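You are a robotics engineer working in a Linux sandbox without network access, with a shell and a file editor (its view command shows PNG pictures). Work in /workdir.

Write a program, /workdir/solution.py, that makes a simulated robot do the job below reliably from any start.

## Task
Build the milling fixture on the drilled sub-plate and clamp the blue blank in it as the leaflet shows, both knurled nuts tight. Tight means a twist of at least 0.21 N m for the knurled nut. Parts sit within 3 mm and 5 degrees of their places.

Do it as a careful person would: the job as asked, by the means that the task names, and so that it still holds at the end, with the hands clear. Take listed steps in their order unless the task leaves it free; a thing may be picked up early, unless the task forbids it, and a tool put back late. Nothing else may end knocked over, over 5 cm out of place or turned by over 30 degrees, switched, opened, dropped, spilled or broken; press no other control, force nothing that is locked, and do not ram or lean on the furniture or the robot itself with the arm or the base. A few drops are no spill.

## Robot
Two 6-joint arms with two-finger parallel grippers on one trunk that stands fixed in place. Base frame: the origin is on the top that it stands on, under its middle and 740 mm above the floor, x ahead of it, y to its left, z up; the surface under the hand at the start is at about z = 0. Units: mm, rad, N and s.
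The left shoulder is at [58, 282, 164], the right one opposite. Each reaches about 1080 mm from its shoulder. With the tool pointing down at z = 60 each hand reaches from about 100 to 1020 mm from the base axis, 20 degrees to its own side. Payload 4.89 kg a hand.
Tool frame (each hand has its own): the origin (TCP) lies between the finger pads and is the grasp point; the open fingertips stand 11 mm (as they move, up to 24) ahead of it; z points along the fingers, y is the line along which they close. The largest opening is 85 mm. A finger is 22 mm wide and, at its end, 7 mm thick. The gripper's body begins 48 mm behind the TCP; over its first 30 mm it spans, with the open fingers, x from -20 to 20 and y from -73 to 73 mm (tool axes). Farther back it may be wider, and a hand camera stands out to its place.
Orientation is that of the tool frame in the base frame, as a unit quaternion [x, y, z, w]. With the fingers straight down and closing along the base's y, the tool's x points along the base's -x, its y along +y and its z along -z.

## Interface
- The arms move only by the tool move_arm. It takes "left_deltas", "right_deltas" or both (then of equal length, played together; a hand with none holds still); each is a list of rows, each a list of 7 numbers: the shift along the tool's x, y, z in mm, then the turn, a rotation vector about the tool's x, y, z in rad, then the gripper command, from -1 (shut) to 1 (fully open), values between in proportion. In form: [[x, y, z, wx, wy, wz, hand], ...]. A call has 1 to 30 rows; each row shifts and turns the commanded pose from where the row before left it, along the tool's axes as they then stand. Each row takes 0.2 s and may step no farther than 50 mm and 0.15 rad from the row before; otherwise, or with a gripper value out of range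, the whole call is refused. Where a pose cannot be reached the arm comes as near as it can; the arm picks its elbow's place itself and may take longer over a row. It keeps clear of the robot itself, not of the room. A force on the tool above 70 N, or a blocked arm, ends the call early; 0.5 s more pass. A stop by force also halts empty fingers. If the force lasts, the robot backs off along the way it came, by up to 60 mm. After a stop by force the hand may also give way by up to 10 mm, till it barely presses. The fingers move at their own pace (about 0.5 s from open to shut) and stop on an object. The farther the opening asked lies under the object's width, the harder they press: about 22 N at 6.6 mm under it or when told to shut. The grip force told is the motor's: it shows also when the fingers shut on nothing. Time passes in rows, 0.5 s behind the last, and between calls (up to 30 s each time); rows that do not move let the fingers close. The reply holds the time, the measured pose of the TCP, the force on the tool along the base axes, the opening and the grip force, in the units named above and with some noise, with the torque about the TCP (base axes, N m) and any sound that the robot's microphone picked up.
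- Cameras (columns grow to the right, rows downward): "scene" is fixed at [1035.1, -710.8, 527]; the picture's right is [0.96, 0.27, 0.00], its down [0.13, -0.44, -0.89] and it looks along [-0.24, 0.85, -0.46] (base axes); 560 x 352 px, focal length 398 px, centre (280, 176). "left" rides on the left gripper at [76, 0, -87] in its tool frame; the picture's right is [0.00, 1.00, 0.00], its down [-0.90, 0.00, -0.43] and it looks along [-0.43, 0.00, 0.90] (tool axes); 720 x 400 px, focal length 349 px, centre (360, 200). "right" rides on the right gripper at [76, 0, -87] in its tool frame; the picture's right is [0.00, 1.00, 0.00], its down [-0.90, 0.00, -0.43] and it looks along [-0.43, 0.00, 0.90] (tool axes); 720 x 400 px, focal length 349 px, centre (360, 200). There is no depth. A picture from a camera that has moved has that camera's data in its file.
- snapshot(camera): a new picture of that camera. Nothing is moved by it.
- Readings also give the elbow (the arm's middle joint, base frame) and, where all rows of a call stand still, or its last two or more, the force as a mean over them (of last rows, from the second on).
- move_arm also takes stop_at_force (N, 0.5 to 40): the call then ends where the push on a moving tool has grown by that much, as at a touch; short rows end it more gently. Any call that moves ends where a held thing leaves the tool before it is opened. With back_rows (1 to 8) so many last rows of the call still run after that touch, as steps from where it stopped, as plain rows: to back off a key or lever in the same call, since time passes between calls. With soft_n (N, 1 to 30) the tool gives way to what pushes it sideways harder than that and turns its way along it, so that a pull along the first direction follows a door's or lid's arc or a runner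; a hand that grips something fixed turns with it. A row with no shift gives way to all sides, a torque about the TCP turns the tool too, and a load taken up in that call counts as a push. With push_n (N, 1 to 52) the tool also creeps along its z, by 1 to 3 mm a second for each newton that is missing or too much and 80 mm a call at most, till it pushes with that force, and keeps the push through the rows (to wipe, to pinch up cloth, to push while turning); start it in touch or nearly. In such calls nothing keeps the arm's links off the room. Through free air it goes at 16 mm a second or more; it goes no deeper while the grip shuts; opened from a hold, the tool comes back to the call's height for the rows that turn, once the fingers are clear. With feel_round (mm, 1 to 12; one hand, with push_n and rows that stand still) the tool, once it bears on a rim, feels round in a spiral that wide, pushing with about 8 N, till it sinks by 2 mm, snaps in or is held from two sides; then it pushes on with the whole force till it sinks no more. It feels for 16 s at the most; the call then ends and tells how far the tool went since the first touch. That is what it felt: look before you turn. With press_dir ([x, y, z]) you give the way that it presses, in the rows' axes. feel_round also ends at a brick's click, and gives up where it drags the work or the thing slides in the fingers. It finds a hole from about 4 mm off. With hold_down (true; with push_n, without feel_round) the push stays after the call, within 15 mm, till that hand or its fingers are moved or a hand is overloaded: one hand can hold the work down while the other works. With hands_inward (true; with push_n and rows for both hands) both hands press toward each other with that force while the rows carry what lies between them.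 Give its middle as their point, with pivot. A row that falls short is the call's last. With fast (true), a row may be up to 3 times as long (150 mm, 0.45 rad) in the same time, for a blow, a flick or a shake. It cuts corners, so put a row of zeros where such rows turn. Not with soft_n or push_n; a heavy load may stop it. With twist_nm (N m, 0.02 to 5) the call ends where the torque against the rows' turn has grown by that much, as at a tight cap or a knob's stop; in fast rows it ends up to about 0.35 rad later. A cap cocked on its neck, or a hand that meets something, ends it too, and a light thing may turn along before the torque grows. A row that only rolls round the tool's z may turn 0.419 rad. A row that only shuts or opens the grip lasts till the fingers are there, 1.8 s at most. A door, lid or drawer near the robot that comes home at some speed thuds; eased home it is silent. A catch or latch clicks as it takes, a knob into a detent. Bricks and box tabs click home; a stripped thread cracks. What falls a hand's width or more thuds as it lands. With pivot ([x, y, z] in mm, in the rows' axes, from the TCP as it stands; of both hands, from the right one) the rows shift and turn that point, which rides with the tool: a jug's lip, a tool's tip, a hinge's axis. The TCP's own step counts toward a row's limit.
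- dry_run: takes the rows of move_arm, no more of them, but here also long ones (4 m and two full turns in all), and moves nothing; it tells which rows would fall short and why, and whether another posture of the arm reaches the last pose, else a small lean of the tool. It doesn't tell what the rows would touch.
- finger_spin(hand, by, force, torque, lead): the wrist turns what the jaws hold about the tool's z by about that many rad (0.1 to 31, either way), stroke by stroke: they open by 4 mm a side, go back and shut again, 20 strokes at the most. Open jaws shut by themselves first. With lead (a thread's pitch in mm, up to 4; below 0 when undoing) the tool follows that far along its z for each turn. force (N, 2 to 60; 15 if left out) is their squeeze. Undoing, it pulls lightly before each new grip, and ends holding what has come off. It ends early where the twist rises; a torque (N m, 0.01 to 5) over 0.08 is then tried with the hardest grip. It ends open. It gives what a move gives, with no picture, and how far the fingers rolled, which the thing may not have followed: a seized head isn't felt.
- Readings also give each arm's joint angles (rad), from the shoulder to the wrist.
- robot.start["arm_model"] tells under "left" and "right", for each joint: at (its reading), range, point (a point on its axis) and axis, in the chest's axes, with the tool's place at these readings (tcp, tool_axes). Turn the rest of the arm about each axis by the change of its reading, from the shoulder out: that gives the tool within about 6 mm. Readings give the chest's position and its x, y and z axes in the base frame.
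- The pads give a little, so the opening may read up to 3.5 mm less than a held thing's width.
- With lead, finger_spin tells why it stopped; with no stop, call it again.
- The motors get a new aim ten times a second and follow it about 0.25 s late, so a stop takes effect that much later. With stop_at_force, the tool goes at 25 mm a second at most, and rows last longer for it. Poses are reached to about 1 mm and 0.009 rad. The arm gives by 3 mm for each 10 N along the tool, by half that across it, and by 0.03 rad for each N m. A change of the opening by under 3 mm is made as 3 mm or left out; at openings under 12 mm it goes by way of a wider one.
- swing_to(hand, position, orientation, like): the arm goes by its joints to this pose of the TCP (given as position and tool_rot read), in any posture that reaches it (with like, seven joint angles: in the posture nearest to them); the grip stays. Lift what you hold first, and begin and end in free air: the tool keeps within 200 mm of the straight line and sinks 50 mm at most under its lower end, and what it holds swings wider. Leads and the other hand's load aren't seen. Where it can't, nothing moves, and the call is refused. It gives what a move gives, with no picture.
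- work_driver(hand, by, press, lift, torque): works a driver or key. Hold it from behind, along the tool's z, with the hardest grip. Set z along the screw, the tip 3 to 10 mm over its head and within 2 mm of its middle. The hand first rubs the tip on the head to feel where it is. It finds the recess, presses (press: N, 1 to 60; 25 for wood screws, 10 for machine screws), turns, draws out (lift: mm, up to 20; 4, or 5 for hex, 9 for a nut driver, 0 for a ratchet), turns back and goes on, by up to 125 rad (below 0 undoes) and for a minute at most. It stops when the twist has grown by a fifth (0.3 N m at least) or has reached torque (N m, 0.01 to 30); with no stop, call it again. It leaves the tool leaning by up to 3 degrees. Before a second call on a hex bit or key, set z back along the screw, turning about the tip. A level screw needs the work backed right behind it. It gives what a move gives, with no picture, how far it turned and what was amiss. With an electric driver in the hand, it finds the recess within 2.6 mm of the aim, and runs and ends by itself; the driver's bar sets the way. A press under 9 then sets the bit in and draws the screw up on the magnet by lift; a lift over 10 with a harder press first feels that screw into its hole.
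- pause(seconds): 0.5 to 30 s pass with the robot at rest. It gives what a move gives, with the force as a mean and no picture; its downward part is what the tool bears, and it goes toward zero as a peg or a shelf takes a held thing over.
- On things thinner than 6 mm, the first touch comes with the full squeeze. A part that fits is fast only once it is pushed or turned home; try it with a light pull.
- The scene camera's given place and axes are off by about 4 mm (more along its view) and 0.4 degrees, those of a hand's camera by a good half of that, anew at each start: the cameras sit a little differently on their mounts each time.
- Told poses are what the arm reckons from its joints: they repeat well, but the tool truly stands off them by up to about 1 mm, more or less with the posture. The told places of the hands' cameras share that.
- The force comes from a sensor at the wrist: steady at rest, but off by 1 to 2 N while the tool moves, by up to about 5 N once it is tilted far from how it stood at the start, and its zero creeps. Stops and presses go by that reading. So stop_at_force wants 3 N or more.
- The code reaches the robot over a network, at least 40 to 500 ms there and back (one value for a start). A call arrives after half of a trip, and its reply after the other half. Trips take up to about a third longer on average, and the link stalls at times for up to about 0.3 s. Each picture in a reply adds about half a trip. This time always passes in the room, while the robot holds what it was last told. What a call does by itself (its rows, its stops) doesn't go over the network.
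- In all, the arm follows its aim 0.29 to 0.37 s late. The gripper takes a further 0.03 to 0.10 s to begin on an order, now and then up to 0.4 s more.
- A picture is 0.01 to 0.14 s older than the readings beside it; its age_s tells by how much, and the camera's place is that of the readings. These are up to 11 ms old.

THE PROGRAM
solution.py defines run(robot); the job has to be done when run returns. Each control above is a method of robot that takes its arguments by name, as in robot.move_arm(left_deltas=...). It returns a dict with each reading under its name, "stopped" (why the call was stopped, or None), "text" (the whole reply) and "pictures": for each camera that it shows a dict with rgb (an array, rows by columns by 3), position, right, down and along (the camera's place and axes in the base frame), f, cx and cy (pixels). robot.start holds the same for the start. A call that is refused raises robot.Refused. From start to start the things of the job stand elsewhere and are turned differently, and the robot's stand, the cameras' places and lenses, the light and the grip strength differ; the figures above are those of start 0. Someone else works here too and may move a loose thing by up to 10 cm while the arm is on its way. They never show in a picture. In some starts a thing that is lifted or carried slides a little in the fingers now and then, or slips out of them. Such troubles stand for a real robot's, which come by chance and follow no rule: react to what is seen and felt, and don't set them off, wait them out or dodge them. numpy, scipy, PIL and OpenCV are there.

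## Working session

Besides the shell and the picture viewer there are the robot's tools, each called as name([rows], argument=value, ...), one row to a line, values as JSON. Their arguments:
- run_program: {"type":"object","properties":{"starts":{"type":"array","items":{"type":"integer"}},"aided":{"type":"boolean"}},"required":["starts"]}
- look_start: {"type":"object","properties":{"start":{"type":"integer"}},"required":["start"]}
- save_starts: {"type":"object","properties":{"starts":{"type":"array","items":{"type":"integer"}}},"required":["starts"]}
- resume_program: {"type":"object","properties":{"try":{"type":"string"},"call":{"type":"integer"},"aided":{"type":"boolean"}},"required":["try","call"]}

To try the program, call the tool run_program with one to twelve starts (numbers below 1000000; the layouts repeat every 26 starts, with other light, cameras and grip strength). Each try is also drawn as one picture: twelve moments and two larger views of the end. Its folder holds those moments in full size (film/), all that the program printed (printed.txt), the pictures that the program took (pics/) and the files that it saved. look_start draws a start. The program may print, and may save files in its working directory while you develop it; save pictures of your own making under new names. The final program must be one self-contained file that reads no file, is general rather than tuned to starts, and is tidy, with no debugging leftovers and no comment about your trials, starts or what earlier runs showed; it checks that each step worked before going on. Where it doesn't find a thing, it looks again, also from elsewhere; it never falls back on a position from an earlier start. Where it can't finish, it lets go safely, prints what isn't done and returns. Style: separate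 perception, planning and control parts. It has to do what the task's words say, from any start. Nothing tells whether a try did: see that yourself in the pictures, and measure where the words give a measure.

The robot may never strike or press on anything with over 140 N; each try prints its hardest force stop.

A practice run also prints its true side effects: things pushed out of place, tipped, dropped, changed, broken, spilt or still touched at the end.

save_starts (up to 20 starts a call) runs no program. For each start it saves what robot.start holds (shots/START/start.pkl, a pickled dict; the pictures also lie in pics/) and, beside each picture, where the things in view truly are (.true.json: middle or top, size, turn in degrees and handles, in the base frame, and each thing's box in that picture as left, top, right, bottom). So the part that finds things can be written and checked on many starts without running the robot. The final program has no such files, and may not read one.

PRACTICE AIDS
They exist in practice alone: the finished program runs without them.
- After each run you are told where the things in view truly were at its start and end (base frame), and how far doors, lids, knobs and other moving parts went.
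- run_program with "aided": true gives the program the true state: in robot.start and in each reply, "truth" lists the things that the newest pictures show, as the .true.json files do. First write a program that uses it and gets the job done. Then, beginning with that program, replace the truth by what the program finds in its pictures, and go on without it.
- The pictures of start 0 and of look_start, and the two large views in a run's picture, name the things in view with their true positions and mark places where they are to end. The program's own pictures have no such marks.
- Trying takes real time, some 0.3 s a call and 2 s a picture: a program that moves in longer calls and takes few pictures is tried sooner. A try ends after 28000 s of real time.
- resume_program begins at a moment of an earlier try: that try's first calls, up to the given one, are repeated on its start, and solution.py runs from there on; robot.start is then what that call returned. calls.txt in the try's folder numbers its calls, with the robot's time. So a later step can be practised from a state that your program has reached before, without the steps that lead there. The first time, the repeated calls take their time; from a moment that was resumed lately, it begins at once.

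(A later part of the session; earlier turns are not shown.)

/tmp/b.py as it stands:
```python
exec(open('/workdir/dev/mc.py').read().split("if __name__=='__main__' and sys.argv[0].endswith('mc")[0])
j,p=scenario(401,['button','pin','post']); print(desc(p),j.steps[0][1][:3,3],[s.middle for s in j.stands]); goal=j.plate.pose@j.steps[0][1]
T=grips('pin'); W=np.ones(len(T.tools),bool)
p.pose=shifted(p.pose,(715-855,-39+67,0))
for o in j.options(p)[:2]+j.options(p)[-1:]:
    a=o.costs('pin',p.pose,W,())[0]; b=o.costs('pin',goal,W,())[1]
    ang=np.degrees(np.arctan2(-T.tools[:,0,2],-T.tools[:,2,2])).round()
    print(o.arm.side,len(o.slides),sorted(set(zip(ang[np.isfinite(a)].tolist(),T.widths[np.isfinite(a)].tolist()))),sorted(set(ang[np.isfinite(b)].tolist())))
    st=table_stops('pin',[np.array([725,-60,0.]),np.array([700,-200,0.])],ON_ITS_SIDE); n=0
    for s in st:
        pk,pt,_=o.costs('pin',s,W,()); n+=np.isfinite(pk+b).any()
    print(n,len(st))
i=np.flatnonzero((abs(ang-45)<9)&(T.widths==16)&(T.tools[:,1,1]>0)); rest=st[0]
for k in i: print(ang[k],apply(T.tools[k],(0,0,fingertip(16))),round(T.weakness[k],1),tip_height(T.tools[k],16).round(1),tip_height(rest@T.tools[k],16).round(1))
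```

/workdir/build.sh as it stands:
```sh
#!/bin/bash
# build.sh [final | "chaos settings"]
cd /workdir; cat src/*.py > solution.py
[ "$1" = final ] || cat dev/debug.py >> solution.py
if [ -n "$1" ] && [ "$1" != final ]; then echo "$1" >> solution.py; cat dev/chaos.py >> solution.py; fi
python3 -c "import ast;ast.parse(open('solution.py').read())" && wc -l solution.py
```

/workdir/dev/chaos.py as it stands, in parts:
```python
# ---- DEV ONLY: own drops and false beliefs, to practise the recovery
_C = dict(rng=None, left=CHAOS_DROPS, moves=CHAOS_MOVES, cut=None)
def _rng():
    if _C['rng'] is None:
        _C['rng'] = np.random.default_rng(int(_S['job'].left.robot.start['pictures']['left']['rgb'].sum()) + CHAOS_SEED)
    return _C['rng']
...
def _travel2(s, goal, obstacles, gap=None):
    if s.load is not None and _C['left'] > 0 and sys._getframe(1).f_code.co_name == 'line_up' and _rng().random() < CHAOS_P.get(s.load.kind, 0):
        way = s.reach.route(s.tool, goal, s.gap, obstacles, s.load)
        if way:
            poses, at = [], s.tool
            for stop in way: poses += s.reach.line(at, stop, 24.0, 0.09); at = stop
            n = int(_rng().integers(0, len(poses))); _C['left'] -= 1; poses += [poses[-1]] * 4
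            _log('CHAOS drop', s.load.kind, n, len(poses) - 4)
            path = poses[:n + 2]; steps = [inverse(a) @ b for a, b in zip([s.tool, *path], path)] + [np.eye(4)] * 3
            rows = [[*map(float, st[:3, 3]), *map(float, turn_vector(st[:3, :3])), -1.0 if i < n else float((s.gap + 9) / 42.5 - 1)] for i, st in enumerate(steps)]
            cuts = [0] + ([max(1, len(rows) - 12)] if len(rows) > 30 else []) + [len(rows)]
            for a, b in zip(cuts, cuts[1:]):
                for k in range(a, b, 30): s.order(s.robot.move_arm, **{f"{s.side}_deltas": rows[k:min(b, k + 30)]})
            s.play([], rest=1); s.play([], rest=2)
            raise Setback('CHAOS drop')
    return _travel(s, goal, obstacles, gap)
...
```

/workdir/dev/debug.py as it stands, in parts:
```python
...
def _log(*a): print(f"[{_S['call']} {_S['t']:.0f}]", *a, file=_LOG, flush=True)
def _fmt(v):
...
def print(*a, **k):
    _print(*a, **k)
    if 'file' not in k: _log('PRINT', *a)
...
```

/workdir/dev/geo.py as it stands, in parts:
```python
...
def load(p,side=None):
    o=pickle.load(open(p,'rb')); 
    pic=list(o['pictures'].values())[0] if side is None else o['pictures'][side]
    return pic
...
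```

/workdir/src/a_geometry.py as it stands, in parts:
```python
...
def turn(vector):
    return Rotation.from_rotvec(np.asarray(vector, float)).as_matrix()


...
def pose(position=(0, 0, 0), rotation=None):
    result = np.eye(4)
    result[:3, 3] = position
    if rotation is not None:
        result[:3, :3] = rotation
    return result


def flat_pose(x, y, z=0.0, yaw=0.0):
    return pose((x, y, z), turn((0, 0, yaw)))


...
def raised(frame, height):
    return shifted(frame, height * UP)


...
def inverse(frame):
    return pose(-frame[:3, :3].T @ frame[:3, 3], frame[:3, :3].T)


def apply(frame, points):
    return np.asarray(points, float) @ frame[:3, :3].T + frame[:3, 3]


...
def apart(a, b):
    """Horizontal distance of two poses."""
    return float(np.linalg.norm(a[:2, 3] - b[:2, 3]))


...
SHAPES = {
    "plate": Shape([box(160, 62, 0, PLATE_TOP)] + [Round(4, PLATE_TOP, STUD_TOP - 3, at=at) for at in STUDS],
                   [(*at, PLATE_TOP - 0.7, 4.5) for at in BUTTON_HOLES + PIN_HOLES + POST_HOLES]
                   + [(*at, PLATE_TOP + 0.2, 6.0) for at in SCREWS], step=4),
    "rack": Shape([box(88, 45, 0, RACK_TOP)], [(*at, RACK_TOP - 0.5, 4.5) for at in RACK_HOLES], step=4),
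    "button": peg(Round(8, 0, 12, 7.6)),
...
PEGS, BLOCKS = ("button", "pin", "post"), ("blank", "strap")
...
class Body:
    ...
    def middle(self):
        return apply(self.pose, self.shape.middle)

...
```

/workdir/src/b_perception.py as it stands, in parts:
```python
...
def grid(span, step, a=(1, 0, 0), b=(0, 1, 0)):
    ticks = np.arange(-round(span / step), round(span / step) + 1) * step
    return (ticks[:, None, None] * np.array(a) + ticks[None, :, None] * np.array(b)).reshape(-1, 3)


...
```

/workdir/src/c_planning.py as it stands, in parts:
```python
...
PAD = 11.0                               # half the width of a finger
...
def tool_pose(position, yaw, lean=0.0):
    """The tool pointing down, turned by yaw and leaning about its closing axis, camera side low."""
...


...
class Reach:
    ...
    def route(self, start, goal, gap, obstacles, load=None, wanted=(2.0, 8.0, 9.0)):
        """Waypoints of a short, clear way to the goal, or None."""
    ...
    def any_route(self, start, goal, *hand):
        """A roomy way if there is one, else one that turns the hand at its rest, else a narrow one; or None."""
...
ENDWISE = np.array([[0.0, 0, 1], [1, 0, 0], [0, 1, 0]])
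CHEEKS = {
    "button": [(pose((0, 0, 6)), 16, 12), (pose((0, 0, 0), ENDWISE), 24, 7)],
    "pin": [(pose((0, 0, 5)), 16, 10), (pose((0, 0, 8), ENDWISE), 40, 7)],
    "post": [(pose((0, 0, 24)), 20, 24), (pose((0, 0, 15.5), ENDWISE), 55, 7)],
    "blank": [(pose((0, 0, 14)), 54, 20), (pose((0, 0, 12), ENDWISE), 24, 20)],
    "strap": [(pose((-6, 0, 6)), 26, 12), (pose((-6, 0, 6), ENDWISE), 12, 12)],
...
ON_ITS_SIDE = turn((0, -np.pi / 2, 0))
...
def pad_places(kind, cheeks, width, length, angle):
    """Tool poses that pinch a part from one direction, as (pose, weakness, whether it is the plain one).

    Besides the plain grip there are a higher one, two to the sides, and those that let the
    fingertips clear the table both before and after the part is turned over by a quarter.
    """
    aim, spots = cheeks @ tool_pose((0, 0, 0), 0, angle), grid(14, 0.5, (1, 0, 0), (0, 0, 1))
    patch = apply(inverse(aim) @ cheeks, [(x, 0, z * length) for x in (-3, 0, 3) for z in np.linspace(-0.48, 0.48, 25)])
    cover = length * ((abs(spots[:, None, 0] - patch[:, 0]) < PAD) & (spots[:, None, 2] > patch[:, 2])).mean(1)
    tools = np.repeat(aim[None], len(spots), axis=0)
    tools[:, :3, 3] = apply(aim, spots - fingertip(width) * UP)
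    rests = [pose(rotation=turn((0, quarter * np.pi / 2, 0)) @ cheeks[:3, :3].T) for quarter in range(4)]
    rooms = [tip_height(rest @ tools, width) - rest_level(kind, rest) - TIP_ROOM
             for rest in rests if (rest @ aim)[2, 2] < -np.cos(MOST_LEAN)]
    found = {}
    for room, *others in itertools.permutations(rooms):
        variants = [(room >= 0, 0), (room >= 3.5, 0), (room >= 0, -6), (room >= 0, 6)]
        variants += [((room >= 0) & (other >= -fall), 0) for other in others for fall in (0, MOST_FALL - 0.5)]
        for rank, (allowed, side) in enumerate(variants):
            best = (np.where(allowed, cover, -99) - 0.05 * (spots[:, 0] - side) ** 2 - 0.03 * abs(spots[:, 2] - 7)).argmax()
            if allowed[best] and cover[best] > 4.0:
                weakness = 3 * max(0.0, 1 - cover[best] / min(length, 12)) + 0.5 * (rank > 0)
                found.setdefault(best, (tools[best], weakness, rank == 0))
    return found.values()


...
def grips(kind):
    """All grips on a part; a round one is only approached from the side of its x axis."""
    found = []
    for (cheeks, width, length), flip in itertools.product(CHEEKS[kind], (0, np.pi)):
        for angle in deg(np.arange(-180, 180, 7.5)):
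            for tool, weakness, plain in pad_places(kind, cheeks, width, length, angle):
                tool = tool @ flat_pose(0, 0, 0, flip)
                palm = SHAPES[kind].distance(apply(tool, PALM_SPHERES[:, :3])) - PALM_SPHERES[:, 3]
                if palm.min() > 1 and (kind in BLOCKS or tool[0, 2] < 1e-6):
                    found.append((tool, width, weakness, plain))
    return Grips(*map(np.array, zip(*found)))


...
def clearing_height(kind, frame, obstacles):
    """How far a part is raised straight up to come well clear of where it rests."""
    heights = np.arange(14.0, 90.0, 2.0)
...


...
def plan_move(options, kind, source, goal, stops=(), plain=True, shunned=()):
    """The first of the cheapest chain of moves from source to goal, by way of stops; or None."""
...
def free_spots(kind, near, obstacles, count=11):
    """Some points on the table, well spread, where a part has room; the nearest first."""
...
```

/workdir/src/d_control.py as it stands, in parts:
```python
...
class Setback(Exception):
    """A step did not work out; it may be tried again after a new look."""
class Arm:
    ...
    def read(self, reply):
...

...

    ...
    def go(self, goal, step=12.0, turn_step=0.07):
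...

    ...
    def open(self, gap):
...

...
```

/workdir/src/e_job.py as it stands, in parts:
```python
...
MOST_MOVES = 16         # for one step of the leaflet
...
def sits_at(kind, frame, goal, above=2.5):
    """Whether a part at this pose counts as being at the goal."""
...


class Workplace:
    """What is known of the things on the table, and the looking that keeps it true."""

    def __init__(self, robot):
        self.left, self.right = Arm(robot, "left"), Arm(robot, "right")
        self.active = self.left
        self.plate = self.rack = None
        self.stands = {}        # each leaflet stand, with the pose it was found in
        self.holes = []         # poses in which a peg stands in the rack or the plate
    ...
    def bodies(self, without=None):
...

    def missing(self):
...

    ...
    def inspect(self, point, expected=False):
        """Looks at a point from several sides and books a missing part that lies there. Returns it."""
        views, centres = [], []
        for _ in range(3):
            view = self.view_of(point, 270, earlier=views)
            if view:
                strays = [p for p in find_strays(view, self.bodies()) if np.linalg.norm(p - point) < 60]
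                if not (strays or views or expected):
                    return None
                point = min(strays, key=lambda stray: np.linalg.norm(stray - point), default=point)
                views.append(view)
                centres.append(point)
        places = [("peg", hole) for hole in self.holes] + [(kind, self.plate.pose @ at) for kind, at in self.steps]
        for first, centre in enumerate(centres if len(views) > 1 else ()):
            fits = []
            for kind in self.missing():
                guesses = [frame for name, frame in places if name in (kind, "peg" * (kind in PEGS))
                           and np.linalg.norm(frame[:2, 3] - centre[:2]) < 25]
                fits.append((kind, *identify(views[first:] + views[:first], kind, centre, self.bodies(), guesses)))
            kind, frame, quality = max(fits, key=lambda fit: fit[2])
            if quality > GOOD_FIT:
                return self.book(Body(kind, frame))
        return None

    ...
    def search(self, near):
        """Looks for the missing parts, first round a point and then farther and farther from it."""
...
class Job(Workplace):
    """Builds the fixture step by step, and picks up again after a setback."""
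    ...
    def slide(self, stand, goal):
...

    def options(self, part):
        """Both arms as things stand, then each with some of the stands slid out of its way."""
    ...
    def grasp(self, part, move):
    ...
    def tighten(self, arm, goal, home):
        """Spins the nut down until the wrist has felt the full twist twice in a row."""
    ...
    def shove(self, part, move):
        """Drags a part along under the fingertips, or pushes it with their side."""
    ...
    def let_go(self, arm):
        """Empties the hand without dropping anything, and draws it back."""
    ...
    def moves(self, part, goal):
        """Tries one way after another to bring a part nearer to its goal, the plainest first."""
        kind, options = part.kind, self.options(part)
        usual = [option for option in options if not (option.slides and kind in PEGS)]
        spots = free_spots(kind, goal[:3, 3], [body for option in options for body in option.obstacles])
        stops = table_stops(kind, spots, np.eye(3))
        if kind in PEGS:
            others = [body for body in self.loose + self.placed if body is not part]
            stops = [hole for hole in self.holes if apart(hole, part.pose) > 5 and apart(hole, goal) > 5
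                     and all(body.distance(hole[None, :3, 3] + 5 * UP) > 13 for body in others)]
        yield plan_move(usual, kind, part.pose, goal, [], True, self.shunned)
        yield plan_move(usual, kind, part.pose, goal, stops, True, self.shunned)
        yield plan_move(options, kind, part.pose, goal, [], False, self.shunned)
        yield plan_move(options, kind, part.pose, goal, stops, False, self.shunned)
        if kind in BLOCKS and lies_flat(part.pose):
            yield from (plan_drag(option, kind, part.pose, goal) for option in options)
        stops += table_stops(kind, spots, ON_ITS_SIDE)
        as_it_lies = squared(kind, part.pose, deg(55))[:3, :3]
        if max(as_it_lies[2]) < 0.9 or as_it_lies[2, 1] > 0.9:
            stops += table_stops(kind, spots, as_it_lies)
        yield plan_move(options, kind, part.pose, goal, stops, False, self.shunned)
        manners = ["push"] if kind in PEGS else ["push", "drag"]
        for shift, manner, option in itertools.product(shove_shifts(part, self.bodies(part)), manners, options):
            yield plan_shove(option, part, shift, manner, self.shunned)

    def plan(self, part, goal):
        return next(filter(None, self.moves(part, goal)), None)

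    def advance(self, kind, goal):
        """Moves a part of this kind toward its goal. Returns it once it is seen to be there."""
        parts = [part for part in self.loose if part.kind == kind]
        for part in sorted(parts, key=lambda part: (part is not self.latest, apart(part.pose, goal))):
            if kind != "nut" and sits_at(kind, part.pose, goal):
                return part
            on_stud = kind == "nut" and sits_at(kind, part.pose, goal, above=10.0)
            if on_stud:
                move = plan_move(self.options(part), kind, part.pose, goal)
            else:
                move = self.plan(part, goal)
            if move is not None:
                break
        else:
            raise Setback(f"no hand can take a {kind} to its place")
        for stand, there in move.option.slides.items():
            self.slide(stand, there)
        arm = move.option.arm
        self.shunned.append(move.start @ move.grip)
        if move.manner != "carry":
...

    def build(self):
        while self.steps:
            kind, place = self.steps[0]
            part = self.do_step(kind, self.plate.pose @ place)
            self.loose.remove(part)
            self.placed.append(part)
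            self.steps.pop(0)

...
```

```bash
cd /workdir && python3 - <<'E'
def rep(a,b,n=1):
    global s
    assert s.count(a)>=1,a
    s=s.replace(a,b,n)
p='src/c_planning.py'; s=open(p).read()
rep('''    "pin": [(pose((0, 0, 5)), 16, 10), (pose((0, 0, 8), ENDWISE), 40, 7)],''',
'''    "pin": [(pose((0, 0, 5)), 16, 10), (pose((0, 0, 8), ENDWISE), 40, 7), (pose((0, 0, 18)), 10, 12)],''')
old=s[s.index("    aim, spots = cheeks @"):s.index("    tools = np.repeat(aim[None]")]
rep(old,'''    aim, spots = cheeks @ tool_pose((0, 0, 0), 0, angle), grid(14, 0.5, (1, 0, 0), (0, 0, 1))

    def under_pad(points, margin=0.0):
        return (abs(spots[:, None, 0] - points[:, 0]) < PAD + margin) & (spots[:, None, 2] + margin > points[:, 2])

    patch = [(x, 0, z * length) for x in (-3, 0, 3) for z in np.linspace(-0.48, 0.48, 25)]
    skin = apply(inverse(aim), SHAPES[kind].skin)
    cover = length * under_pad(apply(inverse(aim) @ cheeks, patch)).mean(1)
    cover[under_pad(skin[abs(skin[:, 1]) > width / 2 + 0.6], 1.0).any(1)] = 0.0
''')
rep('''    for (cheeks, width, length), flip in itertools.product(CHEEKS[kind], (0, np.pi)):
''','''    for (rank, (cheeks, width, length)), flip in itertools.product(enumerate(CHEEKS[kind]), (0, np.pi)):
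''')
rep("found.append((tool, width, weakness, plain))","found.append((tool, width, weakness, plain and rank == 0))")
open(p,'w').write(s)
E
cat >> /tmp/b.py <<'E'
print({k:(len(grips(k).tools),int(grips(k).plain.sum())) for k in CHEEKS})
E
sed -i 's/(T.widths==16)/(T.widths==10)/; s/fingertip(16)/fingertip(10)/; s/,16).round/,10).round/g' /tmp/b.py; python3 /tmp/b.py | cut -c1-200
```

```text
pin [855, -67, 8] y166 up[1.0, -0.0, -0.0] [24.  0. 24.] [array([576.97,  21.78, 132.5 ]), array([213. , 110. , 132.5])]
right 0 [(53.0, 16), (60.0, 10), (60.0, 16), (68.0, 10), (68.0, 16), (75.0, 10), (75.0, 16), (82.0, 10), (82.0, 16), (90.0, 10), (90.0, 16), (90.0, 40), (98.0, 10), (98.0, 16)] [22.0, 30.0, 38.0, 45.0
8 20
left 0 [(82.0, 16), (90.0, 10), (90.0, 16), (90.0, 40)] [-0.0, 7.0, 15.0, 22.0, 30.0, 38.0, 45.0]
0 20
left 2 [(82.0, 10), (82.0, 16), (90.0, 10)] [-0.0, 7.0, 15.0, 22.0, 30.0, 38.0, 45.0, 53.0]
1 20
53.0 [-8.41  0.   19.11] 0.2 10.4 -7.1
53.0 [-5.21  0.   19.04] 0.9 10.3 -3.9
53.0 [ 0.79  0.   18.61] 2.4 9.9 2.1
53.0 [-3.63  0.   20.26] 1.4 11.5 -2.3
53.0 [ 3.84  0.   14.64] 2.5 5.9 5.1
53.0 [ 3.53  0.   15.04] 2.4 6.3 4.8
53.0 [ 0.49  0.   19.01] 2.4 10.3 1.8
45.0 [-6.36  0.   18.  ] 0.2 10.2 -6.1
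45.0 [ 2.83  0.   14.46] 1.8 6.7 3.1
45.0 [-9.19  0.   18.  ] 0.7 10.2 -9.0
45.0 [ 1.41  0.   15.88] 1.8 8.1 1.6
45.0 [-2.47  0.   19.06] 1.7 11.3 -2.3
45.0 [ 4.95  0.   13.76] 2.4 6.0 5.2
38.0 [-7.01  0.   17.08] 0.2 10.4 -7.7
38.0 [ 3.05  0.   13.77] 1.5 7.1 2.3
38.0 [ 2.26  0.   14.37] 1.5 7.7 1.5
38.0 [-0.91  0.   16.81] 1.5 10.1 -1.6
38.0 [ 5.74  0.   12.34] 2.2 5.6 5.0
{'button': (488, 62), 'pin': (550, 56), 'post': (512, 50), 'blank': (516, 86), 'strap': (812, 114), 'washer': (180, 50), 'nut': (242, 62)}
```

```bash
cd /workdir && python3 - <<'E'
def rep(a,b,n=1):
    global s
    assert s.count(a)>=1,a
    s=s.replace(a,b,n)
p='src/e_job.py'; s=open(p).read()
rep('''        places = [("peg", hole) for hole in self.holes] + [(kind, self.plate.pose @ at) for kind, at in self.steps]
''','''        places = [*itertools.product(PEGS, self.holes), *((kind, self.plate.pose @ at) for kind, at in self.steps)]
''')
rep('''                guesses = [frame for name, frame in places if name in (kind, "peg" * (kind in PEGS))
                           and np.linalg.norm(frame[:2, 3] - centre[:2]) < 25]
''','''                guesses = [frame for name, frame in places if name == kind and apart(frame, pose(centre)) < 25]
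''')
old=s[s.index("    def advance("):s.index("    def build(")]
rep(old,'''    def make(self, part, move, goal):
        """Makes one move. Returns the part that is seen where it ends, if any."""
        for stand, there in move.option.slides.items():
            self.slide(stand, there)
        if move.manner != "carry":
            return self.shove(part, move)
        arm = move.option.arm
        self.grasp(part, move)
        if is_on_stud(part, goal):
            return self.tighten(arm, goal, goal @ move.grip)
        arm.go(raised(arm.tool, clearing_height(part.kind, part.pose, self.bodies())), 5.0)
        screws = part.kind == "nut" and sits_at("nut", move.goal, goal)
        return (self.screw_on if screws else self.put)(arm, move.goal)

    def advance(self, kind, goal):
        """Moves a part of this kind toward its goal. Returns it once it is seen to be there."""
        parts = [part for part in self.loose if part.kind == kind]
        for part in sorted(parts, key=lambda part: (part is not self.latest, apart(part.pose, goal))):
            if kind != "nut" and sits_at(kind, part.pose, goal):
                return part
            move = next(filter(None, self.moves(part, goal)), None)
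            if move is not None:
                self.shunned.append(move.start @ move.grip)
                part = self.make(part, move, goal)
                if move.manner == "carry":
                    self.shunned.pop()
                return part if part is not None and part.kind == kind and sits_at(kind, part.pose, goal) else None
        self.last_seen = parts[0].middle
        self.loose.remove(parts[0])
        raise Setback(f"no hand can take the {kind} as it seems to lie")

    def do_step(self, kind, goal):
        self.shunned, given_up = [], Counter()
        for _ in range(MOST_MOVES):
            try:
                if self.missing() - given_up:
                    self.search(self.last_seen)
                    given_up = self.missing()
                if all(part.kind != kind for part in self.loose):
                    break
                part = self.advance(kind, goal)
                if part is not None:
                    return part
            except Setback as trouble:
                print(f"Trying again: {trouble}.")
                self.let_go(self.active)
        raise Setback(f"a {kind} could not be put in its place")

''')
rep('''    def plan(self, part, goal):
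        return next(filter(None, self.moves(part, goal)), None)

''','')
rep('''        kind, options = part.kind, self.options(part)
        usual =''','''        kind, options = part.kind, self.options(part)
        if is_on_stud(part, goal):
            yield plan_move(options, kind, part.pose, goal)
            return
        usual =''')
rep('''class Workplace:''','''def is_on_stud(part, goal):
    """Whether this is a nut that has been started on the stud at its goal."""
    return part.kind == "nut" and sits_at("nut", part.pose, goal, above=10.0)


class Workplace:''')
rep('''            move = next(filter(None, self.moves(part, goal)), None)
''','''            move = self.plan(part, goal)
''')
rep('''    def make(self, part, move, goal):''','''    def plan(self, part, goal):
        return next(filter(None, self.moves(part, goal)), None)

    def make(self, part, move, goal):''')
open(p,'w').write(s)

p='dev/chaos.py'; s=open(p).read()
rep("way = s.reach.route(","way = s.reach.any_route(")
rep("n = int(_rng().integers(0, len(poses)));","n = int(_rng().integers(int(len(poses) * CHAOS_FROM.get(s.load.kind, 0)), len(poses))); CHAOS_P[s.load.kind] *= CHAOS_AGAIN;")
rep("_C = dict(","CHAOS_FROM = globals().get('CHAOS_FROM', {}); CHAOS_AGAIN = globals().get('CHAOS_AGAIN', 1)\n_C = dict(")
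s+='''
_build = Job.build
def _build2(s):
    if _rng().random() >= globals().get('CHAOS_FLIP', 0): return _build(s)
    global grips_at_goal
    keep = grips_at_goal, Job.screw_on, globals()['is_on_stud']; _C['left'] = _C['moves'] = 0
    grips_at_goal = lambda kind: True; Job.screw_on = Job.put; globals()['is_on_stud'] = lambda *a: False
    for kind in _rng().permutation(['nut', 'strap', 'washer'])[:3]:
        part = min((p for p in s.loose if p.kind == kind), key=lambda p: p.middle[0]); s.latest = part
        spots = free_spots(kind, np.array([800., 350, 0]), s.bodies(part)); yaw = flat_pose(0, 0, 0, _rng().uniform(0, 6.28))
        if kind == 'washer':
            rest = pose((0, 0, 11.5), ON_ITS_SIDE); goals = [flat_pose(*spot, a) @ rest for spot in spots[:4] for a in np.arange(0, 6.2, .8)]
            goal = next(g for g in goals if plan_move(s.options(part), kind, part.pose, g, [], False))
        else:
            goal = pose(spots[0]) @ yaw @ pose((0, 0, SHAPES[kind].high[2]), turn((np.pi, 0, 0)))
        for g in (goal, pose(spots[0])):
            _log('CHAOS flip', kind, _fmt(g))
            try: s.do_step(kind, g)
            except Setback as e: _log('PRINT flip failed', e)
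    s.steps = []; s.stands = {}
Job.build = _build2
'''
open(p,'w').write(s)
E
./build.sh "CHAOS_DROPS=4; CHAOS_MOVES=0; CHAOS_SEED=0; CHAOS_MOVE_P=0; CHAOS_FLIP=0.25; CHAOS_AGAIN=0; CHAOS_FROM=dict(blank=.3,strap=.6,washer=.7,nut=.7); CHAOS_P=dict(button=0,pin=.4,post=0,blank=1,strap=.6,washer=.15,nut=.5)"; export OMP_NUM_THREADS=1; python3 dev/sim.py 0 | cut -c1-140; (for i in $(seq 30); do sleep 60; ps -eo pcpu,cmd --sort=-pcpu | head -4 | cut -c1-100; uptime; done > /tmp/ps.txt 2>&1 &)
```

```text
2219 solution.py
layout 0 {}
   button: r c7.5 w16 -45>-45 [835, 168, 24]t0 2s
   button: r c6.1 w16 -15>-15 [851, 52, 24]t0 1s
   button: r c6.1 w16 -15>-15 [819, 52, 24]t0 1s
   pin: r c7.3 w16 -30>-30 [835, 134, 24]t0 2s
   pin: r c6.4 w16 -23>-23 [835, 86, 24]t0 1s
   post: r c10.5 w20 0>0 [835, -18, 24]t0 2s | l c6.3 w20 -23>-23 [835, 238, 24]t0 1s
   post: r c4.2 w20 0>0 [835, -18, 24]t0 0s
   blank: DRAG 14 l c3.3 w70 22>22 [953, 167, 0]t0 S2 3s | l c5.9 w54 -23>-23 [835, 110, 36]t0 1s
   strap: l c5.3 w26 0>0 [835, 13, 60]t0 1s
   strap: l c4.7 w26 0>0 [835, 207, 60]t0 1s
   washer: l c5.0 w23 0>0 [835, 18, 72]t0 1s
   washer: l c4.6 w23 0>0 [835, 202, 72]t0 1s
   nut: l c5.2 w30 0>0 [835, 18, 80]t0 1s
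   nut: l c9.1 w30 -15>-15 [725, 100, 0]t0 8s | l c4.0 w30 0>0 [835, 202, 80]t0 2s
```

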